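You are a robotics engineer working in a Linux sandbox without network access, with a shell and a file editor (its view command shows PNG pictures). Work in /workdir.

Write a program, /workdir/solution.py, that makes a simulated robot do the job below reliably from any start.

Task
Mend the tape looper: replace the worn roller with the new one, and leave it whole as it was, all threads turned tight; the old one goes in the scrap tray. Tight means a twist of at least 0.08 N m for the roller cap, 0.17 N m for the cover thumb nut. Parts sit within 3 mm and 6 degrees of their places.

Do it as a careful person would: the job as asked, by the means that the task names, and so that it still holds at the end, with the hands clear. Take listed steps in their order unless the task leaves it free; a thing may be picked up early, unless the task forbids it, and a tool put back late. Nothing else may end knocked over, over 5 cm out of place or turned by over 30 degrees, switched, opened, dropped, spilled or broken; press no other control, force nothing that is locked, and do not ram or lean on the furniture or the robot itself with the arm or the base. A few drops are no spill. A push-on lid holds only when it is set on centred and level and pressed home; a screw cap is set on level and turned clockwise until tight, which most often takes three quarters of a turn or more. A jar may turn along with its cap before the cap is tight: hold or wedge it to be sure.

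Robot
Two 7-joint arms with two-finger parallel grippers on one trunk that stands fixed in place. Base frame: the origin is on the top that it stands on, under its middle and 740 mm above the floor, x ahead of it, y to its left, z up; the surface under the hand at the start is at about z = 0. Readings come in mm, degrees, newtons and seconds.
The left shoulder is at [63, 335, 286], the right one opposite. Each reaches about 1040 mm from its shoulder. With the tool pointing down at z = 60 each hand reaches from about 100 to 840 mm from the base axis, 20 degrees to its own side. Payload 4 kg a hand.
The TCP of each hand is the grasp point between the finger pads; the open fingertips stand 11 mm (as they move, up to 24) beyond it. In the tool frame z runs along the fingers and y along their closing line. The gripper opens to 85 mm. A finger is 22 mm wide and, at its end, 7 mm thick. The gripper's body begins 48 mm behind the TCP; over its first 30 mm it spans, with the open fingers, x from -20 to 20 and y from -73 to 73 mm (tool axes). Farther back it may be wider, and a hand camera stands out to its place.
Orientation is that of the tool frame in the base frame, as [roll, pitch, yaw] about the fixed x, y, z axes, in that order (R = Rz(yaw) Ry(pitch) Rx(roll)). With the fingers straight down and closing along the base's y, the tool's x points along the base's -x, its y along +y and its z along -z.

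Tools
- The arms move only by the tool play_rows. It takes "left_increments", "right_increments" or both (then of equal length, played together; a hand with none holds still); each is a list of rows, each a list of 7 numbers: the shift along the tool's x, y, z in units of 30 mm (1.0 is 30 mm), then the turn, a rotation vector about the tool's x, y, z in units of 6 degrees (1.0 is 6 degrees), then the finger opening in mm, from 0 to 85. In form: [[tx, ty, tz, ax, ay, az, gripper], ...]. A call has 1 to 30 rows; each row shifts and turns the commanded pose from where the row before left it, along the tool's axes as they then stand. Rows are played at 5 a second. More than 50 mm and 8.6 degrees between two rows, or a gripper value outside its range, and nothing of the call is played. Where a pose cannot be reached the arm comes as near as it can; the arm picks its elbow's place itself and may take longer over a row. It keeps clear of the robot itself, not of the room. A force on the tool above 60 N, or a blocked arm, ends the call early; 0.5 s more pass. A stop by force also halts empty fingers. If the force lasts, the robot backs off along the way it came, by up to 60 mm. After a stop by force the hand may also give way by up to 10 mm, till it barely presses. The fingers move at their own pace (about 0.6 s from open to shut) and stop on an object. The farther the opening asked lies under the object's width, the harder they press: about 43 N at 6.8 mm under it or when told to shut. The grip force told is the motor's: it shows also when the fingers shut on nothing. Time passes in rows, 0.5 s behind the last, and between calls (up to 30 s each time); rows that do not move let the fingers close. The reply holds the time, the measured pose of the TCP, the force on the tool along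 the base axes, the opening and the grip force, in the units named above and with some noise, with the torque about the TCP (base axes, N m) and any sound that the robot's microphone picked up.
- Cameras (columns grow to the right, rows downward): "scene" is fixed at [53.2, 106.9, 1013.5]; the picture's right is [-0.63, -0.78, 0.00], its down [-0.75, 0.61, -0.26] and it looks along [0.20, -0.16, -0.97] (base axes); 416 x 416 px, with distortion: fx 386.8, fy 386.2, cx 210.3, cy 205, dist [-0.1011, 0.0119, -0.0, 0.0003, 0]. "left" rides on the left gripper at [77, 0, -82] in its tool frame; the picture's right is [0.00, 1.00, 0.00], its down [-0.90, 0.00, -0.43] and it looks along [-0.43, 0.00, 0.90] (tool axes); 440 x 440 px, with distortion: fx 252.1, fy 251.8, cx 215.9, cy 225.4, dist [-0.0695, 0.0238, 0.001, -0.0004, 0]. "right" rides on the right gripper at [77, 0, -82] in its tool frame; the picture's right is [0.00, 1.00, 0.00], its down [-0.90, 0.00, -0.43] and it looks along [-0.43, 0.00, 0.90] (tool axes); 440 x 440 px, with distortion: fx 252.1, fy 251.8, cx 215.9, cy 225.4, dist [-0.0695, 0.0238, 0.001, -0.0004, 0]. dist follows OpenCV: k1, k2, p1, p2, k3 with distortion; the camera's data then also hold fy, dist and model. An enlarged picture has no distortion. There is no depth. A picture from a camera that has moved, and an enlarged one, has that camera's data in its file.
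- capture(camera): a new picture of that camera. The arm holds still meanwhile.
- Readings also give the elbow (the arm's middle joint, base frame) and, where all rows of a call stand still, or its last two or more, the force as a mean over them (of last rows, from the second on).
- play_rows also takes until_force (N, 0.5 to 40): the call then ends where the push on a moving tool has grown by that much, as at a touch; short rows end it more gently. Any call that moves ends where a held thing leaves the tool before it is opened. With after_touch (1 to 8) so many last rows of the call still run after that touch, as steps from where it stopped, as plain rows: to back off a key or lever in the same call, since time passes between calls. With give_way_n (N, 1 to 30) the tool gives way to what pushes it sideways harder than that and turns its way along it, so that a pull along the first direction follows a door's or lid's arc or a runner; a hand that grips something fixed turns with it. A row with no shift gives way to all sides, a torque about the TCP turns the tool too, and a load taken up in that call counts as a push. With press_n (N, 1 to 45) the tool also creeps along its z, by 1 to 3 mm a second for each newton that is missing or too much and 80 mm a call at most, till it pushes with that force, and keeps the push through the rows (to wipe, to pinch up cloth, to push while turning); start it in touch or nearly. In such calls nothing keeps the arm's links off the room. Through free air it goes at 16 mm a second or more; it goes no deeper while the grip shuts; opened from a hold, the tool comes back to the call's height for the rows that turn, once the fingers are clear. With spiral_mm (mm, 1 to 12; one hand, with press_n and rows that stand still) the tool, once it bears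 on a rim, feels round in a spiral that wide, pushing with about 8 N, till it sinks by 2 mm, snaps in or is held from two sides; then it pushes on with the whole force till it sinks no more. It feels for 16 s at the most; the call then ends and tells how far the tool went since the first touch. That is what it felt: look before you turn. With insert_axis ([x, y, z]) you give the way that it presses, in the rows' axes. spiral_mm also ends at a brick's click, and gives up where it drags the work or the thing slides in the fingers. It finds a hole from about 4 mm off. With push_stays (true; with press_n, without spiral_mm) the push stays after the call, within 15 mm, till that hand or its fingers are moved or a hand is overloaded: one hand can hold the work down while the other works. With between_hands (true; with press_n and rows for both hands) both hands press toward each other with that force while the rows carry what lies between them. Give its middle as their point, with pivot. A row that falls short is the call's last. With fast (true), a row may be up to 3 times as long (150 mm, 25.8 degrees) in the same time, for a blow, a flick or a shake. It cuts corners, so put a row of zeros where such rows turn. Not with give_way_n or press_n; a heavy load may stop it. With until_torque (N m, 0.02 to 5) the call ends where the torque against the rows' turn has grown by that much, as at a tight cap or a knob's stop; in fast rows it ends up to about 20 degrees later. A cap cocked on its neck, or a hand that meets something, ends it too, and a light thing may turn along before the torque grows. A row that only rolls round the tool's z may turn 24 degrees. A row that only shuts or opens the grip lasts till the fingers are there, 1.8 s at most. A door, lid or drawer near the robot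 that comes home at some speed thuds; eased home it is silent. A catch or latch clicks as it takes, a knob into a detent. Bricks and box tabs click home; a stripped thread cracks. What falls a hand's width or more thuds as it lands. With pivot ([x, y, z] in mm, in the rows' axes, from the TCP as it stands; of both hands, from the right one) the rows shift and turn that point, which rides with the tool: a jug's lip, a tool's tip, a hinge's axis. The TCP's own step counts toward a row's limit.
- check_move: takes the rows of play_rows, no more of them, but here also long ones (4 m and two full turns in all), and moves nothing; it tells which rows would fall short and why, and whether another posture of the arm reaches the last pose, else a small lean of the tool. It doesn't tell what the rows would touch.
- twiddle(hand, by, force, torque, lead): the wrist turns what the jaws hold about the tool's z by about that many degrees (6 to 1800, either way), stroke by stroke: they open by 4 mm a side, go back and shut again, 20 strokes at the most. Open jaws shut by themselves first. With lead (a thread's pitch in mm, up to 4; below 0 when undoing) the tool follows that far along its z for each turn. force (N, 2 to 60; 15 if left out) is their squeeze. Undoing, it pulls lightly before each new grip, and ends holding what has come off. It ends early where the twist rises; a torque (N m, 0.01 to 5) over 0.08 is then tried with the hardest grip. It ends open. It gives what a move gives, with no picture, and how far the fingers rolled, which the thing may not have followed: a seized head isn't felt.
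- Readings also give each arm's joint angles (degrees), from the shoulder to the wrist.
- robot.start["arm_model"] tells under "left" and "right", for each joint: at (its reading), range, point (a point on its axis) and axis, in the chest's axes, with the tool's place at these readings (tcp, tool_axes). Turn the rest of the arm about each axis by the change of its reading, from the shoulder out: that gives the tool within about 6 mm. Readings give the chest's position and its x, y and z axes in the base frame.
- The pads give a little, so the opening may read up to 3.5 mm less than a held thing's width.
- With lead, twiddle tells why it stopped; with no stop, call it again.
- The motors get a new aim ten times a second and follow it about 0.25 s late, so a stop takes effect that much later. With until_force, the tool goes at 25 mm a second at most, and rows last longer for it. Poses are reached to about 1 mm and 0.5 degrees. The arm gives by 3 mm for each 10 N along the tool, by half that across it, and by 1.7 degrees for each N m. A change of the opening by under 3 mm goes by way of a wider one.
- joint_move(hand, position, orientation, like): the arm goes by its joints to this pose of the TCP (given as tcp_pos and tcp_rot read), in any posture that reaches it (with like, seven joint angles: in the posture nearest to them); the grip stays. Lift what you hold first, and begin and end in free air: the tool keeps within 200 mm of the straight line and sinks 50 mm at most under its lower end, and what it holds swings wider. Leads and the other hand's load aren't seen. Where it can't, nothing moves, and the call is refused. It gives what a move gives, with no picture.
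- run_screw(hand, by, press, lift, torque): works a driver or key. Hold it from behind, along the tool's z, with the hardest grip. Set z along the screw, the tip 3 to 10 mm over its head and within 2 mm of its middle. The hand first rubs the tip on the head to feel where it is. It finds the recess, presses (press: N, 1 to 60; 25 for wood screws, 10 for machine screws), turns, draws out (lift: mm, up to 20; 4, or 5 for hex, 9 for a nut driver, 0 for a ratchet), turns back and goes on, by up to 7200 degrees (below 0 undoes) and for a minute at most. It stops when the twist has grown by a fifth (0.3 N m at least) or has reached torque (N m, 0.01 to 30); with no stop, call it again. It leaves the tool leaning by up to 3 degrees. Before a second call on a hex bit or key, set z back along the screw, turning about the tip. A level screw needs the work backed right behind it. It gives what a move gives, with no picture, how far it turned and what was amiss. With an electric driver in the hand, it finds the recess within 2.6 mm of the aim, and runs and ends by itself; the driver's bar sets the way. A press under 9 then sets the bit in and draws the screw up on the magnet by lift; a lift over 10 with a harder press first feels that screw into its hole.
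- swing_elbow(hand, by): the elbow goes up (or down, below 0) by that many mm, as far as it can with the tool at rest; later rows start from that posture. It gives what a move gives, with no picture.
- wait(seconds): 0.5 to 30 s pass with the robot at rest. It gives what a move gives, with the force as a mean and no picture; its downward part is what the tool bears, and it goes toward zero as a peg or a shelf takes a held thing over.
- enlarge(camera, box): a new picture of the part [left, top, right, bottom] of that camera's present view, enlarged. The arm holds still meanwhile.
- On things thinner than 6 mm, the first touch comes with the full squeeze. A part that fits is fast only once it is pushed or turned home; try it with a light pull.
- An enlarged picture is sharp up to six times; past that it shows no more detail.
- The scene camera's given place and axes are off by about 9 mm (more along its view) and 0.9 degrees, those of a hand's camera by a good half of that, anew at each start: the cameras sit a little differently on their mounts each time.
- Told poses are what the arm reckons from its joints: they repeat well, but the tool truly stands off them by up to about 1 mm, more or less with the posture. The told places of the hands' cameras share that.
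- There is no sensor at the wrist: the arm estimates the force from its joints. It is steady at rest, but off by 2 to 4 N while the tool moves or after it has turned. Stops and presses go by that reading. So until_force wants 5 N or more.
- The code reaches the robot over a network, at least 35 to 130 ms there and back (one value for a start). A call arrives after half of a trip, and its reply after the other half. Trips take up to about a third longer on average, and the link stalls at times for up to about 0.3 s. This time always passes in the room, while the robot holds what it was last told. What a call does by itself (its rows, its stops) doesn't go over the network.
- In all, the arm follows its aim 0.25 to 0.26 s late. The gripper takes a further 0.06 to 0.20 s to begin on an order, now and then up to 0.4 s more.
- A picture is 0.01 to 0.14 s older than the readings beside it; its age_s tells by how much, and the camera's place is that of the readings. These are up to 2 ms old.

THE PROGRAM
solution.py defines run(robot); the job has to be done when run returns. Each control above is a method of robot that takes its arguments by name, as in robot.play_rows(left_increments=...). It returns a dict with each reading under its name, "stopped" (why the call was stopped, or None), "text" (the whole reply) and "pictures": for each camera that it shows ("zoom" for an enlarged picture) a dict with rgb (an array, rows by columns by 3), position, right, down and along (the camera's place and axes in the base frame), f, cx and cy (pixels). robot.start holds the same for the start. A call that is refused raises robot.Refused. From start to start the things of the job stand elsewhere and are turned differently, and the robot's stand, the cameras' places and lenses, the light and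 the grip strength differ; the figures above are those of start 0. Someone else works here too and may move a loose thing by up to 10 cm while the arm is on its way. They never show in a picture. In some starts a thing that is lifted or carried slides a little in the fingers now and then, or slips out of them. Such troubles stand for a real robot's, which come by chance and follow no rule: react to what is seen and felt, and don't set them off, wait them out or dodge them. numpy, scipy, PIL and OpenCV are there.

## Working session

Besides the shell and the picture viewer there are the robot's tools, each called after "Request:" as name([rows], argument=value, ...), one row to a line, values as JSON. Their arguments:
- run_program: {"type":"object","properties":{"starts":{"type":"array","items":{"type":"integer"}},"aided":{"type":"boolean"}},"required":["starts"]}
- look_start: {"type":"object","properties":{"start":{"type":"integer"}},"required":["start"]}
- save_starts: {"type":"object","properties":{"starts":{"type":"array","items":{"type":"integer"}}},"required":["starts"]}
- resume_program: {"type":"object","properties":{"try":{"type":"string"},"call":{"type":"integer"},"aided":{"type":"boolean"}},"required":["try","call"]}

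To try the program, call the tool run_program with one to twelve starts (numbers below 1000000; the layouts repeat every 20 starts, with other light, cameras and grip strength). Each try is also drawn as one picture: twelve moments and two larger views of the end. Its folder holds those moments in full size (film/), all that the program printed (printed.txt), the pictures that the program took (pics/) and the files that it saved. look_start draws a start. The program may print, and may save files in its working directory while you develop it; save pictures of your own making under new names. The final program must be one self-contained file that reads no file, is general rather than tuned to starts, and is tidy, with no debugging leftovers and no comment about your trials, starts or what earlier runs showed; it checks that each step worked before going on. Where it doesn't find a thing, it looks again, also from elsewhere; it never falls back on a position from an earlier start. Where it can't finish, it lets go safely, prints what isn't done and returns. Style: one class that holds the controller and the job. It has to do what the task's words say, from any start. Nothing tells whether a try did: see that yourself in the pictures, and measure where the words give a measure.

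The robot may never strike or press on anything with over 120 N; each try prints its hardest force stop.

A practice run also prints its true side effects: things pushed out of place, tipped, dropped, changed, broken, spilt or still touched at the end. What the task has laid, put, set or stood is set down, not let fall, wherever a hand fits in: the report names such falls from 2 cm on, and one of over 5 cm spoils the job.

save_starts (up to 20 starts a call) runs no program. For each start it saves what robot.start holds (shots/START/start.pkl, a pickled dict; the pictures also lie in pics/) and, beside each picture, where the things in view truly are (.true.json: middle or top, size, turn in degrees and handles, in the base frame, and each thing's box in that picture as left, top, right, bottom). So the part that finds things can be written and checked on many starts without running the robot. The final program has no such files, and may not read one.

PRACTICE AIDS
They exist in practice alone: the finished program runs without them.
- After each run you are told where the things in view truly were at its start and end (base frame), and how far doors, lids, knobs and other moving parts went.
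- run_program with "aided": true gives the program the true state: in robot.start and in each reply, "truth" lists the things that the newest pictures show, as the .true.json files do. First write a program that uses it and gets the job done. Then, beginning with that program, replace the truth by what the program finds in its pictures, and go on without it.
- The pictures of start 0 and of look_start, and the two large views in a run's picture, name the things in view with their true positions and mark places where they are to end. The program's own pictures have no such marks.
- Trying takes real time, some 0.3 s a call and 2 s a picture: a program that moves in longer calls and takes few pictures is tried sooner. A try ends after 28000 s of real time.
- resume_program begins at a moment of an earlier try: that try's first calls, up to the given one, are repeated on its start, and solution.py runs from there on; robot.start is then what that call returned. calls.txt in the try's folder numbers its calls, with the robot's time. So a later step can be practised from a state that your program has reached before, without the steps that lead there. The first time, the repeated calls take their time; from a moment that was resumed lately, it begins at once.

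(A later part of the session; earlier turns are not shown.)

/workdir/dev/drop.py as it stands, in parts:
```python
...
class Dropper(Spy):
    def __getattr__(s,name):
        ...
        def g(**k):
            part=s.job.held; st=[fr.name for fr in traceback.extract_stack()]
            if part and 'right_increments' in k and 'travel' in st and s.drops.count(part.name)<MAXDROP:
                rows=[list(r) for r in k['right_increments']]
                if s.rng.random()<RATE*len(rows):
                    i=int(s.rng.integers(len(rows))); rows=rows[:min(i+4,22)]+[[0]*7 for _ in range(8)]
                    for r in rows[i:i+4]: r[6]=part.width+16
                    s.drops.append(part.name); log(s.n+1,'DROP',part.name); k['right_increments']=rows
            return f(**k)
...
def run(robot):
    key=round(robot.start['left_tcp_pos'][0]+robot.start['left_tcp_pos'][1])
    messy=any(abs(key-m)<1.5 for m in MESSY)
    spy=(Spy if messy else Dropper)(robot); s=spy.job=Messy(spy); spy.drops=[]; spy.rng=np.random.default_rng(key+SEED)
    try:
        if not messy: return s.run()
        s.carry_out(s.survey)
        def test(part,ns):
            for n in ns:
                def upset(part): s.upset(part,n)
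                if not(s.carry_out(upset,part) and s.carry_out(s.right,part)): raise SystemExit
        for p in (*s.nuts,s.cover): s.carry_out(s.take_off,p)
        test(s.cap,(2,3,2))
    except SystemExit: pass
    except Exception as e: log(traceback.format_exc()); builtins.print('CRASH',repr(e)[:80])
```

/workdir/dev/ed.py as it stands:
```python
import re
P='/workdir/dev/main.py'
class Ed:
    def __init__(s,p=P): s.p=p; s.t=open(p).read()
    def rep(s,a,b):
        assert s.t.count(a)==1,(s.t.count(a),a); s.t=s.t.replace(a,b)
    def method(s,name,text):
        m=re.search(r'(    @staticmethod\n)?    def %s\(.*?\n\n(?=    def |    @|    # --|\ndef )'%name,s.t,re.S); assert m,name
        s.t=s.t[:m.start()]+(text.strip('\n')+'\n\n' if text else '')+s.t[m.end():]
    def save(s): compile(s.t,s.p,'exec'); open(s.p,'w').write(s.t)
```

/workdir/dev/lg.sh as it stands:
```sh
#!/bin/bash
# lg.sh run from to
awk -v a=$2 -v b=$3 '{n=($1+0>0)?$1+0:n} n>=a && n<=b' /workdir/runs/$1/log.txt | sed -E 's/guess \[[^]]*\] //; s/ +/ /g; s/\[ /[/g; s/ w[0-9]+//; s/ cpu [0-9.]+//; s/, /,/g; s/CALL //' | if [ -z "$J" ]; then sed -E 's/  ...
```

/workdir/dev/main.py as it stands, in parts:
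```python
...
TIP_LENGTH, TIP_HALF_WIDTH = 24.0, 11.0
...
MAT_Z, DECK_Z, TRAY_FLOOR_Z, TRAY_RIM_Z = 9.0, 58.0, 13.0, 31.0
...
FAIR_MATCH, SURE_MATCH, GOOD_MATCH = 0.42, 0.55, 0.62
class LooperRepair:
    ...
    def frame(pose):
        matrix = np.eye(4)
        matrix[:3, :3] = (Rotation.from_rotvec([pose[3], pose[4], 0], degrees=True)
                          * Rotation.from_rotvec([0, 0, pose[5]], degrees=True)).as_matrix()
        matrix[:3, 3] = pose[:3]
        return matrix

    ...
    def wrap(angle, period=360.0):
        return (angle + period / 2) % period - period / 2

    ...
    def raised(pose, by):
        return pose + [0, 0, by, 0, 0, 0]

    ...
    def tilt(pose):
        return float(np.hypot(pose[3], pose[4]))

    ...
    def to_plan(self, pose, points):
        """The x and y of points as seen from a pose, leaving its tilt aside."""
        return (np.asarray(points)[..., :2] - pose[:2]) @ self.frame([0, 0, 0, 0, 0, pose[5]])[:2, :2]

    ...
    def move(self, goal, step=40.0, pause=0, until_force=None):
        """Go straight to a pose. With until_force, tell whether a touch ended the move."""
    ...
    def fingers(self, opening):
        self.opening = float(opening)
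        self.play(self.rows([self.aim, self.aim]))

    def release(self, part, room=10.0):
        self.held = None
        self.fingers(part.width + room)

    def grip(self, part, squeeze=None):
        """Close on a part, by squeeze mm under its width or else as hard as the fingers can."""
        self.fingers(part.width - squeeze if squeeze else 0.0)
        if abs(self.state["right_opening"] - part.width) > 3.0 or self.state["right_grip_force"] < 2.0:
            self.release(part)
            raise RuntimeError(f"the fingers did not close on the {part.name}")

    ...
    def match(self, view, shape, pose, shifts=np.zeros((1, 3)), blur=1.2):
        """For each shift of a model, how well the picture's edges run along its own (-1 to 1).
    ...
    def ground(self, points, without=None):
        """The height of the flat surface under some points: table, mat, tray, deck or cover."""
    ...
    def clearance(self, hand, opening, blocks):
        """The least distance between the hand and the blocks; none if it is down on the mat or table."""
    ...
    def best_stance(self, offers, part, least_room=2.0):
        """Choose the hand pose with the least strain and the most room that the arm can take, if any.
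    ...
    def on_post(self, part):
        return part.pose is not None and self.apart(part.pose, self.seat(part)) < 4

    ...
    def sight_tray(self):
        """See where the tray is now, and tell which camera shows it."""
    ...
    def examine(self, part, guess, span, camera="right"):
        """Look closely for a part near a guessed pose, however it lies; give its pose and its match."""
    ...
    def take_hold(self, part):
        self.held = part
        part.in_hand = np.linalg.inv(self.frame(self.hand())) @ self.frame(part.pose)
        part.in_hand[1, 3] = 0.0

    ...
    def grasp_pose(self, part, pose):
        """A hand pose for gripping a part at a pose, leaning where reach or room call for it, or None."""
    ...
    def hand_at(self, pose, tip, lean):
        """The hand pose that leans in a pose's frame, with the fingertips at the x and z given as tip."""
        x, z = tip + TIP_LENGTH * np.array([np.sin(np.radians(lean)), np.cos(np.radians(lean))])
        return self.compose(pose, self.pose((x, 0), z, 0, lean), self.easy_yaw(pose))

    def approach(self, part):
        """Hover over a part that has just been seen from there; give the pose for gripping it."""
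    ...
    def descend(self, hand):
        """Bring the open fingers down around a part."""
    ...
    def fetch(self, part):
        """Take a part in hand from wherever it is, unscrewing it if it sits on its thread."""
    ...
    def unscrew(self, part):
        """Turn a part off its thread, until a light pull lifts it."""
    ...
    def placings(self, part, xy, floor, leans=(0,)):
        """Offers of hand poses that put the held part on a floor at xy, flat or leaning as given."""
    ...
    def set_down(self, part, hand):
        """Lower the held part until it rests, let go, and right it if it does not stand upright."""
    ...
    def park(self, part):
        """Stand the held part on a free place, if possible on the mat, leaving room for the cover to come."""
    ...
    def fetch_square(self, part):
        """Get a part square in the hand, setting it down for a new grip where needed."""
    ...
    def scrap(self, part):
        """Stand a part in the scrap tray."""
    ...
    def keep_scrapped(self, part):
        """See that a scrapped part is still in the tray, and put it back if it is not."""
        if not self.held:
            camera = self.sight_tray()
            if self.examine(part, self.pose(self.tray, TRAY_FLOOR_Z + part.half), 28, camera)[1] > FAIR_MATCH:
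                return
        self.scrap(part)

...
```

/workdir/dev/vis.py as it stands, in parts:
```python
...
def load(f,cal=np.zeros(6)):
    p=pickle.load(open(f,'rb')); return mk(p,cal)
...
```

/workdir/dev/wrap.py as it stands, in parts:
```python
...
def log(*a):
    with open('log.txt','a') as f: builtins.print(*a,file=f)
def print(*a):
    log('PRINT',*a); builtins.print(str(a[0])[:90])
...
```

```bash
cd /workdir; cat > /tmp/e.py <<'E'
import sys; sys.path.insert(0,'dev')
from ed import Ed
e=Ed()
e.rep('''        the TCP; warmth bounds log(red / blue) of its face; wound is how far it is screwed on.
''','''        the TCP; across is its size between the fingers; warmth bounds log(red / blue) of its
        face; wound is how far it is screwed on.
''')
e.rep('''pose=None, in_hand=None, dropped=False, **sizes)''','''across=sizes["width"], pose=None, in_hand=None, dropped=False, **sizes)''')
e.rep('''["right_opening"] < part.width - 6''','''["right_opening"] < part.across - 6''')
e.rep('self.fingers(part.width + room)','self.fingers(part.across + room)')
e.rep('self.fingers(part.width - squeeze','self.fingers(part.across - squeeze')
e.rep('''["right_opening"] - part.width) > 3.0''','''["right_opening"] - part.across) > 3.0''')
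e.rep('self.clearance(hand, part.width + 10, blocks)','self.clearance(hand, part.across + 10, blocks)')
e.method('grasp_pose','''    def grasp_pose(self, part, pose):
        """A hand pose for gripping a part at a pose, or None.

        A part that has rolled up against something is taken by its faces.
        """
        grips = [(part.width, range(0, 360, 15), 0)]
        if part is self.cover:
            grips = [(part.width, (90, 270), 0)]
        elif 45 <= self.tilt(pose) < 135:
            grips = [(part.width, (0, 180), 3), (2 * part.half, (90, 270), 0)]
        for part.across, spins, deeper in grips:
            hand = self.best_stance(self.grasps(part, pose, spins, TIP_LENGTH - part.hold + deeper), part)
            if hand is not None:
                return hand
        return None

    def grasps(self, part, pose, spins, depth):
        """Offers of hand poses, upright or leaning, whose fingertips reach a depth below a part's middle."""
        slope = self.wrap(self.tilt(pose), 90.0)
        lie = self.pose(pose, pose[2], np.degrees(np.arctan2(-pose[3], pose[4])), slope * (abs(slope) > 5))
        if part is self.cover:
            lie = pose if self.tilt(pose) > 3 else self.pose(pose, pose[2], pose[5])
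        offers = []
        for spin, lean, shift in product(spins, (0, -12, 12, -20, 20, -28, 28, -38, 38, 50), (0, -4, 4)):
            turn = np.radians(lean)
            tip = (shift - 7 * np.sin(2 * turn), TIP_HALF_WIDTH * abs(np.sin(turn)) - depth)
            hand = self.hand_at(lie + [0, 0, 0, 0, 0, spin], tip, lean)
            dip, end_for_end = abs(self.frame(hand)[2, 1]), part is self.cover and spin == 90
            strain = 0.6 * abs(lean) + 8 * bool(lean) + 0.5 * self.tilt(hand)
            offers.append((strain + 5 * abs(shift) + 60 * (dip + end_for_end), hand))
        return offers
''')
e.method('fetch','''    def fetch(self, part):
        """Get a part in hand, first putting down another that is held, or itself if held by its faces."""
        for _ in range(4):
            if self.held is part and part.across == part.width:
                return
            if self.held:
                self.park(self.held)
            self.pick_up(part)
        raise RuntimeError(f"the fingers do not get round the {part.name}")

    def pick_up(self, part):
        """Take a part from wherever it is, unscrewing it if it sits on its thread."""
        hand = self.approach(part)
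        self.fingers(part.across + 10)
        if part.wound > 0 or (part.turns and self.on_post(part)):
            self.unscrew(part)
        else:
            self.descend(hand)
            self.grip(part)
            self.take_hold(part)
        for _ in range(3):
            if not self.move(self.raised(self.aim, hand[2] + 27 - self.aim[2]), 4.0, until_force=10):
                return
        self.release(part)
        raise RuntimeError(f"the {part.name} does not come up")
''')
e.rep('''        part.in_hand[1, 3] = 0.0
''','''        part.in_hand[1, 3] = 0.0
        if part.across < part.width:
            part.in_hand[:3, :3] = np.eye(3)
''')
e.rep('''        offers = []
        for yaw, lean in product(yaws, leans):
            hand = self.pose((0, 0), 0, yaw, lean + level * (abs(level) > 3))
            middle = self.pose(xy, floor + (part.half, part.width / 2)[quarters % 2], yaw)
''','''        on_side, offers = quarters % 2 or part.across < part.width, []
        for yaw, lean in product(yaws, leans):
            hand = self.pose((0, 0), 0, yaw, lean + level * (abs(level) > 3))
            middle = self.pose(xy, floor + (part.width / 2 if on_side else part.half), yaw)
''')
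e.rep('''                hand = self.best_stance(self.placings(part, xy, floor), part, 8.0)
''','''                with_regrip = [(*offer, self.pose(xy, floor + part.half + part.hold, offer[1][5]))
                               for offer in self.placings(part, xy, floor)]
                hand = self.best_stance(with_regrip, part, 8.0)
''')
e.method('in_tray','''    def seen_in_tray(self, part, camera="right"):
        """Look whether a part lies in the scrap tray."""
        pose, score = self.examine(part, self.pose(self.tray, TRAY_FLOOR_Z + part.half), 28, camera)
        seen = score > FAIR_MATCH and np.abs(self.to_plan(self.tray, pose)).max() < 42 and pose[2] < 33
        if seen:
            part.pose = pose
        return seen
''')
e.method('scrap','''    def scrap(self, part):
        """Stand a part in the scrap tray, unless it has slipped into a corner of it that the hand can't get at."""
        if part.dropped and self.seen_in_tray(part, self.sight_tray()) and self.grasp_pose(part, part.pose) is None:
            return
        self.fetch_square(part)
        self.sight_tray()
        hand = self.best_stance(self.placings(part, self.tray, TRAY_FLOOR_Z, range(-32, 33, 8)), part)
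        if hand is None:
            raise RuntimeError("the hand cannot get into the scrap tray")
        self.set_down(part, hand)
        if not self.seen_in_tray(part):
            raise RuntimeError(f"the {part.name} is not seen in the tray")
''')
e.method('keep_scrapped','''    def keep_scrapped(self, part):
        """See that a scrapped part is still in the tray, and put it back if it is not."""
        if self.held or not self.seen_in_tray(part, self.sight_tray()):
            self.scrap(part)
''')
e.save()
E
python3 /tmp/e.py; grep -n "in_tray" dev/main.py; a=$(grep -n "def sight_tray" dev/main.py | cut -d: -f1); sed -n "$((a-16)),$((a+12))p" dev/main.py; awk 'length>120' dev/main.py
python3 - <<'E'
s=open('/workdir/dev/drop.py').read()
s=s.replace("if s.rng.random()<RATE*len(rows):\n                    i=int(s.rng.integers(len(rows)));","""path=np.linspace(s.job.hand(),s.job.aim,len(rows)+1)[1:]
                over=[i for i,p in enumerate(path) if not OVER or (s.job.ground(p)>50 and part is not s.job.cover)]
                if s.rng.random()<RATE*len(over):
                    i=int(s.rng.choice(over));""")
open('/workdir/dev/drop.py','w').write(s)
E
```

```text
1231:    def seen_in_tray(self, part, camera="right"):
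1241:        if part.dropped and self.seen_in_tray(part, self.sight_tray()) and self.grasp_pose(part, part.pose) is None:
1249:        if not self.seen_in_tray(part):
1254:        if self.held or not self.seen_in_tray(part, self.sight_tray()):

    def sight_post(self, post, shape, turn=0.0):
        """Measure the top of a stud or of the pin from above, and move the looper's place with it."""
        for attempt in range(4):
            if attempt == 2:
                self.travel(self.pose(self.looper, OVERVIEW_Z, self.easy_yaw(self.looper)))
                self.track_looper()
            guess = self.pose(self.to_base(self.looper, post), post[2])
            self.travel(self.pose(guess, post[2] + 79, self.easy_yaw(guess) + self.wrap(turn - 70 * attempt, 240)))
            pose, score = self.find(self.look(at=self.raised(guess, -8), radius=22), shape, [guess], 5, 0.25,
                                    [3, 3, 0.05, 0.01, 0.01, 0.01])
            if score > FAIR_MATCH:
                self.looper[:2] += (pose - guess)[:2]
                return pose
        raise RuntimeError("a post of the looper was not made out")

    def sight_tray(self):
        """See where the tray is now, and tell which camera shows it."""
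        for attempt, y in enumerate((260, 0, -260)):
            place = self.to_base(self.mat, [0, y, 0]) if self.tray is None else self.tray
            self.travel(self.overview(place, OVERVIEW_Z if attempt or self.tray is None else 200))
            if self.find_tray(self.look()):
                return "right"
            self.travel(self.pose(self.to_base(self.mat, [60, -330, 0]), TRAVEL_Z, -130))
            if self.find_tray(self.look("scene")) and attempt:
                return "scene"
        raise RuntimeError("the scrap tray was not found")

    def may_be(self, view, part, pose):
```

```bash
cd /workdir; K=$(python3 -c "
import pickle
print([round(float(pickle.load(open(f'runs/023_start{n}/state0.pkl','rb'))['aim'][:3]@[1,1,1]),1) for n in (40,43)])"); echo $K
python3 - <<'E'
s=open('/workdir/dev/drop.py').read()
s=s.replace("spy=(Spy if messy else Dropper)(robot)","spy=(Spy if messy or any(abs(sum(robot.start['right_tcp_pos'])-k)<0.6 for k in NODROP) else Dropper)(robot)")
open('/workdir/dev/drop.py','w').write(s)
E
(cat dev/main.py dev/wrap.py dev/drop.py; echo "MESSY=(); NODROP=$K; OVER=True; RATE=0.04; MAXDROP=1; SEED=2; CAP_CALLS=1300") > solution.py; python3 -c "import ast;ast.parse(open('solution.py').read())"
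```

```text
[615.7, 683.0]
```

Request:
run_program(starts=[40,43,1001,1003,1004,1007,1009,1011,1013,1018], aided=true)

```text
start 40: the program ran to its end; ended at 494 s after 298 calls; force stops 0; side effects: none; picture: runs/024_start40/film.png
truly, at the start (base frame, mm): new roller middle [243.0, -247.0, 17.0], turned -175.0 degrees; roller cover middle [270.0, 23.0, 109.0], turned -90.0 degrees; cover thumb nut middle [270.0, 102.0, 110.0], turned -90.0 degrees; cover thumb nut middle [270.0, -55.0, 110.0], turned -90.0 degrees; scrap tray top [405.0, 300.0, 13.0], turned -90.0 degrees; scrap tray middle [405.0, 300.0, 20.0], turned -90.0 degrees; tape looper middle [310.0, 30.0, 61.0], turned -90.0 degrees; tape looper leaflet middle [616.0, 8.0, 133.0], turned -90.0 degrees; repair project board middle [340.0, 30.0, 5.0], turned -90.0 degrees
truly, at the end (base frame, mm): new roller middle [243.0, -247.0, 17.0], turned -175.0 degrees; roller cover middle [271.0, 23.0, 109.0], turned -90.0 degrees; cover thumb nut middle [270.0, 102.0, 110.0], turned -90.0 degrees; cover thumb nut middle [334.0, -3.0, 71.0], turned -34.0 degrees; scrap tray top [405.0, 300.0, 13.0], turned -90.0 degrees
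Setback: the fingers did not close on the right thumb nut.
Setback: the right thumb nut was not found where the hand can get at it.
Setback: the right thumb nut was not found where the hand can get at it.
Setback: the right thumb nut was not found where the hand can get at it.
Setback: the right thumb nut was not found where the hand can get at it.
Not done: take off the right thumb nut; take off the left thumb nut; take off the cover; t

start 43: the program ran to its end; ended at 619 s after 383 calls; force stops 0; side effects: none; picture: runs/024_start43/film.png
truly, at the start (base frame, mm): new roller middle [139.0, -146.0, 17.0], turned 134.0 degrees; roller cover middle [220.0, 73.0, 109.0], turned -90.0 degrees; cover thumb nut middle [220.0, 152.0, 110.0], turned -90.0 degrees; cover thumb nut middle [220.0, -5.0, 110.0], turned -90.0 degrees; scrap tray top [355.0, 350.0, 13.0], turned -90.0 degrees; tape looper leaflet middle [563.0, 80.0, 133.0], turned -90.0 degrees; tape looper middle [260.0, 80.0, 61.0], turned -90.0 degrees; repair project board middle [290.0, 80.0, 5.0], turned -90.0 degrees; scrap tray middle [355.0, 350.0, 20.0], turned -90.0 degrees
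truly, at the end (base frame, mm): new roller middle [139.0, -146.0, 17.0], turned 134.0 degrees; roller cover middle [219.0, 75.0, 109.0], turned -90.0 degrees; cover thumb nut middle [220.0, 154.0, 110.0], turned -90.0 degrees; cover thumb nut middle [220.0, -11.0, 114.0], turned -159.0 degrees; scrap tray top [355.0, 350.0, 13.0], turned -90.0 degrees
Setback: the arm was stopped (stopped in row 4 (right hand): the held thing left the tool;
Setback: the right thumb nut was not found where the hand can get at it.
Setback: the right thumb nut was not found where the hand can get at it.
Setback: the right thumb nut was not found where the hand can get at it.
Setback: the right thumb nut was not found where the hand can get at it.
Not done: take off the right thumb nut; take off the left thumb nut; take off the cover; t

start 1001: the program ran to its end; ended at 1128 s after 701 calls; force stops 0; side effects: none; picture: runs/024_start1001/film.png
truly, at the start (base frame, mm): new roller middle [320.0, -253.0, 17.0], turned 24.0 degrees; roller cover middle [270.0, 23.0, 109.0], turned -90.0 degrees; cover thumb nut middle [270.0, 102.0, 110.0], turned -90.0 degrees; cover thumb nut middle [270.0, -55.0, 110.0], turned -90.0 degrees; scrap tray top [405.0, 300.0, 13.0], turned -90.0 degrees; scrap tray middle [405.0, 300.0, 20.0], turned -90.0 degrees; tape looper leaflet middle [613.0, 30.0, 133.0], turned -90.0 degrees; tape looper middle [310.0, 30.0, 61.0], turned -90.0 degrees; repair project board middle [340.0, 30.0, 5.0], turned -90.0 degrees
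truly, at the end (base frame, mm): roller cover middle [270.0, 21.0, 109.0], turned -90.0 degrees; cover thumb nut middle [274.0, 129.0, 70.0], turned -107.0 degrees; cover thumb nut middle [270.0, -57.0, 110.0], turned -32.0 degrees; worn roller middle [406.0, 299.0, 21.0], turned -42.0 degrees; scrap tray top [405.0, 300.0, 13.0], turned -90.0 degrees
Setback: the right thumb nut left the fingers.
Setback: the worn roller left the fingers.
Setback: the new roller left the fingers.
Setback: the left thumb nut left the fingers.
Setback: the left thumb nut was not found where the hand can get at it.
Setback: the left thumb nut was not found where the hand can get at it.
Setback: the left thumb nut was not found where the hand can get at it.
Setback: the left thumb nut was not found where the hand can get at it.
Not done: screw the left thumb nut tight; see that the worn roller is still in the tray.

start 1003: the program ran to its end; ended at 1061 s after 612 calls; force stops 0; side effects: none; picture: runs/024_start1003/film.png
truly, at the start (base frame, mm): new roller middle [139.0, -146.0, 17.0], turned 134.0 degrees; roller cover middle [220.0, 73.0, 109.0], turned -90.0 degrees; cover thumb nut middle [220.0, 152.0, 110.0], turned -90.0 degrees; cover thumb nut middle [220.0, -5.0, 110.0], turned -90.0 degrees; scrap tray top [355.0, 350.0, 13.0], turned -90.0 degrees; tape looper leaflet middle [563.0, 80.0, 133.0], turned -90.0 degrees; tape looper middle [260.0, 80.0, 61.0], turned -90.0 degrees; scrap tray middle [355.0, 350.0, 20.0], turned -90.0 degrees; repair project board middle [290.0, 80.0, 5.0], turned -90.0 degrees
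truly, at the end (base frame, mm): roller cover middle [221.0, 71.0, 109.0], turned -90.0 degrees; cover thumb nut middle [220.0, 150.0, 110.0], turned -127.0 degrees; cover thumb nut middle [221.0, -7.0, 110.0], turned -131.0 degrees; worn roller middle [355.0, 352.0, 21.0], turned 166.0 degrees; scrap tray top [355.0, 350.0, 13.0], turned -90.0 degrees
Setback: the worn roller left the fingers.
Setback: the new roller left the fingers.
The tape looper is mended.

start 1004: the program ran to its end; ended at 1212 s after 702 calls; force stops 0; side effects: none; picture: runs/024_start1004/film.png
truly, at the start (base frame, mm): new roller middle [327.0, -201.0, 17.0], turned 136.0 degrees; roller cover middle [220.0, -27.0, 109.0], turned -90.0 degrees; cover thumb nut middle [220.0, 52.0, 110.0], turned -90.0 degrees; cover thumb nut middle [220.0, -105.0, 110.0], turned -90.0 degrees; scrap tray top [355.0, 250.0, 13.0], turned -90.0 degrees; tape looper leaflet middle [572.0, 24.0, 133.0], turned -91.0 degrees; tape looper middle [260.0, -20.0, 61.0], turned -90.0 degrees; scrap tray middle [355.0, 250.0, 20.0], turned -90.0 degrees; repair project board middle [290.0, -20.0, 5.0], turned -90.0 degrees
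truly, at the end (base frame, mm): new roller middle [217.0, -45.0, 75.0], turned -23.0 degrees; roller cover middle [222.0, -27.0, 109.0], turned -89.0 degrees; cover thumb nut middle [222.0, 51.0, 110.0], turned 17.0 degrees; cover thumb nut middle [222.0, -106.0, 110.0], turned -115.0 degrees; worn roller middle [355.0, 249.0, 21.0], turned -42.0 degrees; scrap tray top [355.0, 250.0, 13.0], turned -90.0 degrees
Setback: the left thumb nut left the fingers.
Setback: the new roller left the fingers.
Setback: the roller cap left the fingers.
The tape looper is mended.

start 1007: the program ran to its end; ended at 1068 s after 619 calls; force stops 0; side effects: none; picture: runs/024_start1007/film.png
truly, at the start (base frame, mm): new roller middle [189.0, -242.0, 17.0], turned 137.0 degrees; roller cover middle [220.0, -27.0, 109.0], turned -90.0 degrees; cover thumb nut middle [220.0, 52.0, 110.0], turned -90.0 degrees; cover thumb nut middle [220.0, -105.0, 110.0], turned -90.0 degrees; scrap tray top [355.0, 250.0, 13.0], turned -90.0 degrees; tape looper leaflet middle [570.0, -10.0, 133.0], turned -91.0 degrees; tape looper middle [260.0, -20.0, 61.0], turned -90.0 degrees; scrap tray middle [355.0, 250.0, 20.0], turned -90.0 degrees; repair project board middle [290.0, -20.0, 5.0], turned -90.0 degrees
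truly, at the end (base frame, mm): new roller middle [214.0, -46.0, 75.0], turned -149.0 degrees; roller cover middle [219.0, -28.0, 109.0], turned -90.0 degrees; cover thumb nut middle [218.0, 51.0, 110.0], turned -119.0 degrees; cover thumb nut middle [219.0, -106.0, 110.0], turned -114.0 degrees; worn roller middle [355.0, 251.0, 21.0], turned 74.0 degrees; scrap tray top [355.0, 250.0, 13.0], turned -90.0 degrees
Setback: the worn roller left the fingers.
The tape looper is mended.

start 1009: the program ran to its end; ended at 492 s after 294 calls; force stops 0; side effects: none; picture: runs/024_start1009/film.png
truly, at the start (base frame, mm): new roller middle [246.0, -297.0, 17.0], turned 106.0 degrees; roller cover middle [220.0, -27.0, 109.0], turned -90.0 degrees; cover thumb nut middle [220.0, 52.0, 110.0], turned -90.0 degrees; cover thumb nut middle [220.0, -105.0, 110.0], turned -90.0 degrees; scrap tray top [355.0, 250.0, 13.0], turned -90.0 degrees; tape looper leaflet middle [569.0, 22.0, 133.0], turned -89.0 degrees; tape looper middle [260.0, -20.0, 61.0], turned -90.0 degrees; scrap tray middle [355.0, 250.0, 20.0], turned -90.0 degrees; repair project board middle [290.0, -20.0, 5.0], turned -90.0 degrees
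truly, at the end (base frame, mm): new roller middle [246.0, -297.0, 17.0], turned 106.0 degrees; roller cover middle [221.0, -26.0, 109.0], turned -90.0 degrees; cover thumb nut middle [230.0, 87.0, 67.0], turned -112.0 degrees; cover thumb nut middle [222.0, 172.0, 17.0], turned 178.0 degrees; scrap tray top [355.0, 250.0, 13.0], turned -90.0 degrees
Setback: the left thumb nut left the fingers.
Setback: the left thumb nut was not found where the hand can get at it.
Setback: the left thumb nut was not found where the hand can get at it.
Setback: the left thumb nut was not found where the hand can get at it.
Setback: the left thumb nut was not found where the hand can get at it.
Not done: take off the left thumb nut; take off the cover; take off the roller cap; put th

start 1011: the program ran to its end; ended at 874 s after 549 calls; force stops 0; side effects: none; picture: runs/024_start1011/film.png
truly, at the start (base frame, mm): new roller middle [182.0, -155.0, 17.0], turned -56.0 degrees; roller cover middle [270.0, 23.0, 109.0], turned -90.0 degrees; cover thumb nut middle [270.0, 102.0, 110.0], turned -90.0 degrees; cover thumb nut middle [270.0, -55.0, 110.0], turned -90.0 degrees; scrap tray top [405.0, 300.0, 13.0], turned -90.0 degrees; tape looper leaflet middle [613.0, 30.0, 133.0], turned -90.0 degrees; tape looper middle [310.0, 30.0, 61.0], turned -90.0 degrees; repair project board middle [340.0, 30.0, 5.0], turned -90.0 degrees; scrap tray middle [405.0, 300.0, 20.0], turned -90.0 degrees
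truly, at the end (base frame, mm): new roller middle [182.0, -155.0, 17.0], turned -56.0 degrees; roller cover middle [441.0, -262.0, 20.0], turned -90.0 degrees; roller cap middle [49.0, 171.0, 7.0], turned -147.0 degrees; cover thumb nut middle [248.0, 220.0, 17.0], turned -4.0 degrees; cover thumb nut middle [366.0, -201.0, 17.0], turned 127.0 degrees; worn roller middle [264.0, 4.0, 75.0], turned -90.0 degrees; scrap tray top [405.0, 300.0, 13.0], turned -90.0 degrees
Setback: the left thumb nut left the fingers.
Setback: the roller cap left the fingers.
Setback: the roller cap was not found where the hand can get at it.
Setback: the roller cap was not found where the hand can get at it.
Setback: the roller cap was not found where the hand can get at it.
Setback: the roller cap was not found where the hand can get at it.
Not done: take off the roller cap; put the worn roller in the scrap tray; fit the new roll

start 1013: the program ran to its end; ended at 1137 s after 651 calls; force stops 0; side effects: none; picture: runs/024_start1013/film.png
truly, at the start (base frame, mm): new roller middle [286.0, -261.0, 17.0], turned -141.0 degrees; roller cover middle [220.0, -27.0, 109.0], turned -90.0 degrees; cover thumb nut middle [220.0, 52.0, 110.0], turned -90.0 degrees; cover thumb nut middle [220.0, -105.0, 110.0], turned -90.0 degrees; scrap tray top [355.0, 250.0, 13.0], turned -90.0 degrees; tape looper leaflet middle [572.0, -50.0, 133.0], turned -89.0 degrees; tape looper middle [260.0, -20.0, 61.0], turned -90.0 degrees; repair project board middle [290.0, -20.0, 5.0], turned -90.0 degrees; scrap tray middle [355.0, 250.0, 20.0], turned -90.0 degrees
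truly, at the end (base frame, mm): new roller middle [217.0, -47.0, 75.0], turned 93.0 degrees; roller cover middle [222.0, -28.0, 109.0], turned -89.0 degrees; cover thumb nut middle [222.0, 50.0, 110.0], turned -127.0 degrees; cover thumb nut middle [222.0, -107.0, 110.0], turned -116.0 degrees; worn roller middle [355.0, 249.0, 21.0], turned -42.0 degrees; scrap tray top [355.0, 250.0, 13.0], turned -90.0 degrees
Setback: the new roller left the fingers.
Setback: the roller cap left the fingers.
The tape looper is mended.

start 1018: the program ran to its end; ended at 804 s after 518 calls; force stops 0; side effects: none; picture: runs/024_start1018/film.png
truly, at the start (base frame, mm): new roller middle [148.0, -244.0, 17.0], turned -11.0 degrees; roller cover middle [220.0, -26.0, 109.0], turned -90.0 degrees; cover thumb nut middle [220.0, 52.0, 110.0], turned -90.0 degrees; cover thumb nut middle [220.0, -105.0, 110.0], turned -90.0 degrees; scrap tray top [355.0, 250.0, 13.0], turned -90.0 degrees; tape looper middle [260.0, -20.0, 61.0], turned -90.0 degrees; tape looper leaflet middle [563.0, -20.0, 133.0], turned -90.0 degrees; scrap tray middle [355.0, 250.0, 20.0], turned -90.0 degrees; repair project board middle [290.0, -20.0, 5.0], turned -90.0 degrees
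truly, at the end (base frame, mm): new roller middle [404.0, -527.0, 8.0], turned -1.0 degrees; roller cover middle [391.0, -279.0, 20.0], turned -90.0 degrees; roller cap middle [408.0, -459.0, 7.0], turned 45.0 degrees; cover thumb nut middle [231.0, 236.0, 17.0], turned -108.0 degrees; cover thumb nut middle [220.0, 171.0, 17.0], turned -88.0 degrees; worn roller middle [354.0, 251.0, 21.0], turned 136.0 degrees; scrap tray top [356.0, 251.0, 13.0], turned -90.0 degrees
Setback: the right thumb nut left the fingers.
Setback: the left thumb nut left the fingers.
Setback: the roller cap left the fingers.
Setback: the worn roller left the fingers.
Setback: it found no way there; nothing moved.
Setback: it found no way there; nothing moved.
Setback: it found no way there; nothing moved.
Setback: it found no way there; nothing moved.
Setback: it found no way there; nothing moved.
Setback: it found no way there; nothing moved.
Setback: it found no way there; nothing moved.
Setback: it found no way there; nothing moved.
Setback: it found no way there; nothing moved.
Setback: it found no way there; nothing moved.
Setback: it found no way there; nothing moved.
Setback: it found no way there; nothing moved.
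Not done: fit the new roller; screw the roller cap tight; put the cover back; screw the ri
```

```bash
cd /workdir; cat > dev/around.sh <<'E'
#!/bin/bash
# around.sh run nth-PRINT before after
n=$(grep -n "^PRINT" /workdir/runs/$1/log.txt | sed -n "${2}p" | cut -d: -f1)
sed -n "$((n-$3)),$((n+$4))p" /workdir/runs/$1/log.txt | grep -v -E "FIND .* make_out" | sed -E 's/guess \[[^]]*\] //; s/ +/ /g; s/\[ /[/g; s/ w[0-9]+//; s/ cpu [0-9.]+//; s/, /,/g; s/CALL //; s/[a-z_\/]*(pick_up|fetch_square)\///; s/position=.*like=/like=/' | if [ -z "$J" ]; then sed -E 's/ J \[[^]]*\]//'; else cat; fi | cut -c1-${W:-170}
E
chmod +x dev/around.sh; dev/around.sh 024_start40 1 12 22; echo; dev/around.sh 024_start43 1 9 40
```

```text
85 unscrew/stroke/release/fingers t 161.2 [271.1 -54.8 135.4 0.3 -0.6 18.5] F [1.9,1.1,3.9] Tz -0.09 g 31.7 0.1 
86 unscrew/stroke/move t 164.9 [270.6 -52.9 136.2 -0.1 -0.3 -211.7] F [1.1,-0.4,-0.8] Tz 0.0 g 31.7 0.0 
87 unscrew/stroke/grip/fingers t 165.9 [270. -54.4 135.7 -0.2 -0.2 -211.6] F [0.2,-2.1,0.2] Tz 0.02 g 24.7 21.3 
88 unscrew/stroke/move t 169.4 [271.2 -54.9 136.7 -0.1 -0. 18.6] F [-2.2,-4.7,2.4] Tz -0.14 g 24.4 20.0 
89 unscrew/stroke/release/fingers t 171.0 [271.3 -54.8 136.8 -0. -0. 18.5] F [1.0,-0.9,3.4] Tz -0.12 g 31.7 0.0 
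90 unscrew/stroke/move t 174.7 [270.5 -53.1 136. -0.2 -0.3 -211.7] F [1.2,-0.2,-0.5] Tz 0.09 g 31.7 0.1 
91 unscrew/stroke/grip/fingers t 175.7 [269.8 -54.5 135.7 -0.1 -0.4 -211.7] F [0.2,-1.1,-0.6] Tz 0.1 g 24.7 21.2 
92 unscrew/stroke/move t 179.2 [271.5 -53.3 139.4 0.3 -0.5 18.7] F [0.6,-2.8,6.0] Tz -0.07 g 24.7 21.4 
93 unscrew/stroke/release/fingers t 181.0 [271.3 -53.5 139. 0.4 -0.6 18.7] F [2.3,0.5,3.0] Tz -0.15 g 32.0 0.0 
94 unscrew/stroke/move t 184.6 [270.1 -54.1 135.2 0. -0.5 -212. ] F [-0.3,0.7,0.8] Tz -0.04 g 32.0 0.0 
95 unscrew/stroke/grip/fingers t 185.6 [270.8 -53.5 134.2 0. -0.4 -211.4] F [0.5,-0.1,0.0] Tz -0.06 g 20.8 0.1 
96 unscrew/stroke/grip/release/fingers t 186.6 [270.7 -53.4 134.2 0. -0.4 -211.4] F [0.8,-0.2,-0.1] Tz -0.06 g 34.8 0.1 
PRINT Setback: the fingers did not close on the right thumb nut.
97 back_off/fingers t 187.7 [270.7 -53.4 134.2 0. -0.4 -211.4] F [0.4,-0.1,-0.2] Tz -0.06 g 40.8 0.1 
99 back_off/rise/glide/move t 188.8 [270.3 -54.4 168.5 -0. -0.4 -211.4] F [0.5,0.6,-0.8] Tz 0.04 g 40.8 0.1 
101 approach/travel/glide/move t 193.0 [270. -55.1 178.8 -0. -0. -92.5] F [1.4,0.8,-0.1] Tz -0.07 g 40.8 0.0 
102 EXAM right thumb nut right [259.3 -44.34 123.32 -0.46 89.97 -0. ] 0.22
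103 approach/leads/travel/glide/move t 196.5 [270.4 -54.6 300.4 -0.1 0.2 -96.8] F [1.9,0.6,-0.8] Tz 0.03 g 85.3 0.0 
104 FIND 26 track_looper DECK 21 -> [269.87 23.07 0.93 -0.03 -0.08 0.13] score 0.41 [(' cover',[271.0,23.0,109.0],0)]
105 SPOTS [336. -6. 66.] [207. -447. 8.] [246. -231. 17.] [210. -399. 8.]
106 EXAM right thumb nut right [276.21 -57.95 120.61 -43.45 80.6 30. ] 0.24

87 unscrew/stroke/move t 169.8 [222.2 -5.5 136.9 -0.2 -0.1 29.5] F [1.9,-7.2,-1.4] Tz 0.07 g 23.9 14.8 
88 unscrew/stroke/release/fingers t 171.6 [222.5 -5.2 137.2 0.1 -0.2 29.4] F [0.8,0.6,-1.1] Tz 0.18 g 31.7 0.1 
89 unscrew/stroke/move t 175.1 [220.3 -4.4 136.1 -0. -0.1 -200.4] F [0.2,-0.2,0.3] Tz -0.11 g 31.7 0.0 
90 unscrew/stroke/grip/fingers t 176.1 [220.4 -4.9 136.2 -0.1 -0.1 -200.4] F [0.0,-0.4,0.3] Tz 0.1 g 24.7 14.8 
91 unscrew/stroke/move t 179.5 [222.4 -4. 139.6 -0.1 -0.2 29.8] F [-0.7,-2.4,1.6] Tz 0.22 g 24.7 14.5 
92 unscrew/stroke/release/fingers t 181.2 [221.8 -2.8 140.3 0.2 -0.1 29.8] F [-1.2,2.7,-0.3] Tz 0.05 g 32.5 1.3 
93 unscrew/stroke/move t 184.8 [220.7 -8.1 135.8 -0.7 -0.1 -200.6] F [-0.1,-7.9,4.5] Tz 0.0 g 33.3 3.8 
94 unscrew/stroke/grip/fingers t 185.8 [218.9 -11.9 134.7 -1.3 0.4 -200.9] F [-3.3,-13.7,4.7] Tz 0.03 g 23.9 11.3 
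95 unscrew/stroke/move t 187.3 [222.8 -10.5 132.2 -1.1 0.3 -158.6] F [-1.1,2.7,-0.1] Tz -0.06 g 22.9 8.8 stopped in row 4 (right hand): the held thing left the tool
PRINT Setback: the arm was stopped (stopped in row 4 (right hand): the held thing left the tool; the commanded pose is now the measured one).
96 back_off/fingers t 188.3 [222.5 -11.5 131.2 -1.6 -0.1 -158.6] F [0.6,0.5,-0.4] Tz 0.04 g 28.3 0.1 
98 back_off/rise/glide/move t 189.3 [222.9 -11.8 167.9 -1.6 -0.1 -158.6] F [0.5,0.4,-1.6] Tz -0.13 g 28.3 0.0 
100 approach/travel/glide/move t 192.2 [221.3 -4.7 178.5 0.2 0.2 -92.2] F [-0.4,-0.7,-1.3] Tz -0.1 g 41.6 0.0 
101 EXAM right thumb nut right [218.42 -6.54 114.7 -1.3 -91.47 -1.62] 0.34
102 approach/leads/travel/glide/move t 195.8 [221.3 -5.4 300.3 0.1 0.3 -85.5] F [-1.0,-0.6,-1.6] Tz -0.04 g 85.3 0.0 
103 FIND 26 track_looper DECK 21 -> [218.71 74.89 0.59 -0.04 -0.02 -0.6 ] score 0.42 [(' cover',[219.0,75.0,109.0],0)]
104 SPOTS [222. -12. 110.] [159. -348. 8.] [183. -402. 8.] [183. -354. 8.]
105 EXAM right thumb nut right [220.42 -10.55 115.9 0.02 0.01 0. ] 0.41
106 EXAM right thumb nut right [220.44 -12.16 110.01 -0.03 -0.01 0. ] 0.41
107 EXAM right thumb nut right [161.7 -348.97 14.26 -133.27 38.43 -107.17] 0.40
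```

```bash
cd /workdir; cat > /tmp/us.py <<'E'
import re,glob,sys,numpy as np
for f in sorted(glob.glob(sys.argv[1]+'/log.txt')):
    seq=[];out=[]
    for l in open(f):
        m=re.match(r'\d+ CALL (\S+) .*?\[([^]]*)\] F \[([^]]*)\]',l)
        if m and 'unscrew' in m.group(1):
            p=[float(x) for x in m.group(2).split()]; F=[float(x) for x in m.group(3).split(',')]
            seq.append((m.group(1).split('unscrew/')[1],p,F,'FORCE' in l))
        elif m and seq:
            st=[(seq[i+1][1][2]-seq[i][1][2],seq[i+1][2][2]) for i in range(len(seq)-1) if seq[i][0]=='stroke/grip/fingers']
            out.append(f"n{len(st)} "+' '.join(f'{a:.1f}/{b:.0f}' for a,b in st[-3:])+' p%d'%sum(s[3] for s in seq)); seq=[]
    print(f.split('/')[1][4:],' | '.join(out))
E
python3 /tmp/us.py 'runs/02[34]*'; W=150 dev/lg.sh 023_start40 90 97 | sed 's/take_off.fetch.//'
```

```text
start40 n11 2.5/5 0.3/3 0.3/5 p0 | n11 0.3/5 0.6/4 0.2/7 p0 | n5 1.3/3 1.6/3 1.0/4 p0
start41 n11 0.1/-1 1.4/1 0.2/1 p0 | n11 0.5/-4 1.0/-0 0.5/0 p0 | n5 1.2/-2 1.0/-3 0.1/1 p0
start42 n11 1.1/5 0.7/4 0.6/5 p0 | n11 0.5/4 3.3/6 0.3/4 p0 | n5 1.0/3 1.0/2 -0.2/3 p0
start43 n11 1.2/-3 3.2/1 1.0/-1 p0 | n11 0.1/-3 1.1/-2 0.7/-3 p0 | n5 0.7/-1 0.9/-0 0.9/-1 p0
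start44 n11 1.2/-3 1.0/-5 0.1/-0 p0 | n11 0.7/-5 1.1/-5 0.4/-7 p0 | n5 1.2/-5 1.6/-5 1.1/-4 p0
start45 n11 1.0/4 1.8/3 0.3/3 p0 | n11 0.5/-1 1.8/2 0.0/1 p0 | n5 1.7/2 1.9/2 2.9/7 p0
start47 n11 1.4/2 1.8/4 0.3/2 p0 | n11 1.1/4 1.3/3 0.3/4 p0 | n5 1.6/3 1.0/5 0.5/6 p0
start49 n11 1.1/1 0.6/2 0.1/3 p0 | n11 1.5/4 2.6/3 0.7/4 p0 | n5 2.0/3 2.2/5 1.0/3 p0
start51 n11 1.6/-4 1.6/-5 1.5/-4 p0 | n11 1.5/-4 1.8/-4 -0.3/-4 p0 | n5 1.2/-4 1.5/-3 1.0/-2 p0
start52 n11 1.3/0 0.9/1 0.9/-1 p0 | n11 1.6/-1 0.7/0 0.1/2 p0 | n5 1.1/1 1.1/0 2.4/6 p0
start53 n11 1.3/4 0.7/4 -0.1/10 p0 | n11 1.4/4 1.2/5 0.3/5 p0 | n5 1.6/6 1.9/3 0.4/5 p0
start54 n11 2.1/1 1.3/-0 0.0/3 p0 | n11 1.8/2 3.1/4 -0.1/-1 p0 | n5 1.4/-0 1.3/-1 3.6/3 p0
start1001 n11 1.0/-0 0.4/-1 0.1/-1 p0 | n11 0.5/-2 1.9/-0 0.1/1 p0 | n5 0.9/-0 1.1/0 2.1/6 p0
start1003 n11 0.6/3 1.0/3 0.4/3 p0 | n11 0.8/2 0.9/2 -0.1/4 p0 | n5 0.7/2 0.5/2 0.8/3 p0
start1004 n11 1.3/-4 1.5/-2 0.1/-3 p0 | n11 1.4/-7 2.1/-3 1.7/-4 p0 | n5 0.6/-2 1.4/-2 0.1/-1 p0
start1007 n11 1.1/2 1.0/3 0.1/4 p0 | n11 0.7/4 1.1/3 0.5/3 p0 | n5 1.2/4 1.3/4 0.1/5 p0
start1009 n11 1.3/2 2.0/4 0.1/3 p0 | n11 0.4/2 2.8/5 -0.4/4 p0
start1011 n11 1.8/-3 2.7/-2 1.3/-2 p0 | n11 0.4/-2 1.1/-0 0.9/-0 p0 | n5 1.5/-3 1.6/-4 0.5/-2 p0
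start1013 n11 1.0/-3 1.4/-3 0.0/-3 p0 | n11 0.6/-4 0.7/-5 0.7/-6 p0 | n5 1.4/-1 2.0/0 0.2/-3 p0 | n2 1.5/2 1.9/0 p1
start1018 n11 1.2/-3 1.0/-4 0.3/-0 p0 | n11 1.9/-5 1.4/-8 0.6/-4 p0 | n5 2.0/-5 1.9/-4 0.5/-6 p0
start40 n11 1.0/2 3.7/6 0.0/-0 p0
start43 n11 1.2/-1 3.4/2 -2.5/-0 p0
90 unscrew/stroke/move t 168.2 [269.5 -53.8 136.5 0.4 -0.3 -211.8] F [-0.8,-0.8,-0.6] Tz -0.11 g 31.7 0.1 
91 unscrew/stroke/grip/fingers t 169.3 [270.3 -55.1 136.3 -0.1 -0.1 -211.3] F [-1.5,-0.1,1.2] Tz -0.08 g 24.7 21.6 
92 unscrew/stroke/move t 173.5 [270.5 -55.4 136.6 -0.1 -0.4 18.5] F [5.0,1.3,2.8] Tz -0.26 g 24.7 20.1 
93 unscrew/stroke/release/fingers t 175.5 [270.6 -55.4 136.5 -0.1 -0.4 18.5] F [1.6,0.5,2.2] Tz -0.24 g 31.7 0.3 
94 unscrew/stroke/move t 179.0 [269.8 -54.8 136.8 0. -0.4 -211.5] F [-1.2,0.9,-1.0] Tz -0.03 g 31.7 0.1 
95 unscrew/stroke/grip/fingers t 180.0 [270.1 -54.7 136.6 -0.1 -0.3 -211.6] F [-1.2,1.8,-1.0] Tz 0.01 g 24.7 21.8 
96 unscrew/stroke/move t 183.5 [271.1 -55.5 136.9 0.1 -0.3 18.4] F [2.1,-0.7,5.4] Tz -0.2 g 24.7 21.4 
97 unscrew/grip/fingers t 184.5 [270.8 -55.2 136.9 0.1 -0.5 18.4] F [4.5,0.3,2.2] Tz -0.23 g 24.7 43.3 
```

```bash
cd /workdir; for r in 40 1001 1009; do echo $r; awk '/not found/{exit} /PRINT/{buf=""} /EXAM|CHECK/{buf=buf"\n"$0} END{print buf}' runs/024_start$r/log.txt | awk '$NF>0.5 || /CHECK/' | sed -E 's/ +/ /g' | cut -c1-150 | head -7; done; J=1 W=230 dev/around.sh 024_start1018 5 6 8; cat dev/t.py | head -40
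```

```text
40
107 EXAM right thumb nut right [335.71 1.99 75.73 77.25 -48.73 240. ] 0.64
111 EXAM right thumb nut scene [335.61 1.99 70.87 78.85 -48.82 240. ] 0.56
125 EXAM right thumb nut right [333.44 -3.28 70.55 -75.01 50.41 60. ] 0.70
130 EXAM right thumb nut right [333.57 -5.32 70.62 -75.38 50.8 60. ] 0.79
1001
560 EXAM left thumb nut right [274.44 127.81 72.5 32.53 31.28 315. ] 0.77
578 EXAM left thumb nut right [278.03 124.8 70.79 92.16 0.39 270. ] 0.67
583 EXAM left thumb nut right [274.49 128.09 72.49 32.62 30.98 315. ] 0.76
1009
176 EXAM left thumb nut right [230.47 85.99 66.02 0.11 0.01 0. ] 0.86
180 EXAM left thumb nut scene [230.6 86.18 66.01 0.03 -0.01 -0. ] 0.71
191 EXAM left thumb nut right [229.89 86.67 66.03 -0.1 -0.12 -0. ] 0.88
195 EXAM left thumb nut right [230.18 85.65 66.04 0.16 -0.1 -0. ] 0.88
476 FIND 122 sight_held ROLLER 1 -> [404.64 -525.73 35.58 -0.18 -0.02 0. ] score 0.83 [('roller',[405.0,-526.0,35.0],0)]
476 FIND 123 sight_held ROLLER 35 -> [404.69 -525.7 35.65 -0.18 -0.05 -0. ] score 0.83 [('roller',[405.0,-526.0,35.0],0)]
476 HELD new roller [0.99 0. -19.78 0.15 0.13 149.9 ] -> [0.97 0.5 -19.52 0.26 0.13 149.9 ]
477 fit/sight_post/travel/retreat t 762.6 [405.3 -525.5 389.5 -0.1 0.3 -149.9] F [0.2,1.0,-0.5] Tz 0.06 g 31.6 38.3 J [101,-20,112,80,18,93,43] 
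477 REFUSED joint_move it found no way there; nothing moved
477 REFUSED joint_move it found no way there; nothing moved
PRINT Setback: it found no way there; nothing moved.
478 back_off/rise/retreat t 763.8 [405.3 -525.7 390. -0. 0.2 -150. ] F [1.7,1.5,-0.1] Tz 0.02 g 31.6 39.0 J [101,-20,112,80,18,93,43] 
478 REFUSED joint_move it found no way there; nothing moved
478 REFUSED joint_move it found no way there; nothing moved
PRINT Setback: it found no way there; nothing moved.
479 back_off/rise/retreat t 765.0 [405.2 -525.7 390. -0. 0.2 -150. ] F [2.2,1.3,-0.7] Tz 0.02 g 31.6 39.3 J [101,-20,112,80,18,93,43] 
479 REFUSED joint_move it found no way there; nothing moved
479 REFUSED joint_move it found no way there; nothing moved
PRINT Setback: it found no way there; nothing moved.
import sys,pickle,json,time,glob; sys.path.insert(0,'/workdir/dev')
from main import *
import main
np.set_printoptions(suppress=True, precision=2, linewidth=200)
def job(s=1):
    return LooperRepair(SimpleNamespace(start=pickle.load(open(f'/workdir/shots/{s}/start.pkl','rb'))))
def overlay(j,v,shape,pose,label='',k=2,crop=None):
    im=cv2.resize(v.picture['rgb'],None,fx=k,fy=k,interpolation=cv2.INTER_CUBIC).copy()
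    _,px,_=j.draw(v,shape,pose)
    for u in px: cv2.circle(im,tuple(int(x) for x in np.round(((u+.5)*k-.5)*16)),24,(0,255,0),-1,cv2.LINE_AA,4)
    if crop:
        c=(px.max(0)+px.min(0))/2*k; h=min(int(max(np.ptp(px,axis=0))*k*crop/2),len(im)//2); c=np.clip(c,h,len(im)-h).astype(int); im=cv2.resize(im[c[1]-h:c[1]+h,c[0]-h:c[0]+h],im.shape[:2],interpolation=cv2.INTER_CUBIC)
    cv2.putText(im,label,(5,18*k),0,0.55*k,(255,0,255),k)
    return im
def mont(ims,cols,size,out='/tmp/m.png'):
    ims=[cv2.resize(i,(size,size),interpolation=cv2.INTER_AREA) for i in ims]
    while len(ims)%cols: ims.append(0*ims[0])
    cv2.imwrite(out,np.vstack([np.hstack(ims[i:i+cols]) for i in range(0,len(ims),cols)])[...,::-1])
def rec(run,k):
    d=pickle.load(open(f'/workdir/runs/{run}/f{k:03d}.pkl','rb')); d['view']=SimpleNamespace(picture=d['picture'],eye=d['eye'],axes=d['axes'],fields={}); d['tag']=f'{run[1:3]}_{run[9:]}#{k}'; return d
def recs(pat,**want):
    for f in sorted(glob.glob(f'/workdir/runs/{pat}/f*.pkl')):
        d=rec(f.split('/')[-2],int(f[-7:-4]))
        if all(d[k]==v for k,v in want.items()): yield d
def show(ds,cols=4,size=400,crop=1.5):
    j=job(); mont([overlay(j,d['view'],getattr(main,d['shape']),d['pose'],d['tag']+' %.2f'%d['score'],crop=crop) for d in ds],cols,size)
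def restore(run,n=None,s=1):
    j=job(s); fs=sorted(glob.glob(f'/workdir/runs/{run}/state*.pkl'),key=lambda f:int(f.split('state')[-1][:-4]))
    f=[f for f in fs if n is None or int(f.split('state')[-1][:-4])<=n][-1]
    st=pickle.load(open(f,'rb'))
    for p,(pose,w) in zip(j.parts,st.pop('parts')): p.pose,p.wound=pose,w
    vars(j).update(st); j.can_travel=lambda *a:True
    if 'backdrop' not in st and j.mat is not None: j.find_mat([j.view(rec(run,1)['picture'],j.corrections['scene'])])
    return j
def pics(run):
    fs=sorted(glob.glob(f'/workdir/runs/{run}/pics/*.png'),key=lambda f:int(f.split('/')[-1].split('_')[0]))[3:]
    ns=[int(l.split()[0]) for l in open(f'/workdir/runs/{run}/calls.txt') if 'capture' in l or 'enlarge' in l]
    return dict(zip(ns,fs))
def pic(run,n):
    f=pics(run)[n]; p=json.load(open(f[:-4]+'.json')); p['rgb']=cv2.imread(f)[...,::-1].copy(); p['file']=f; return p
```

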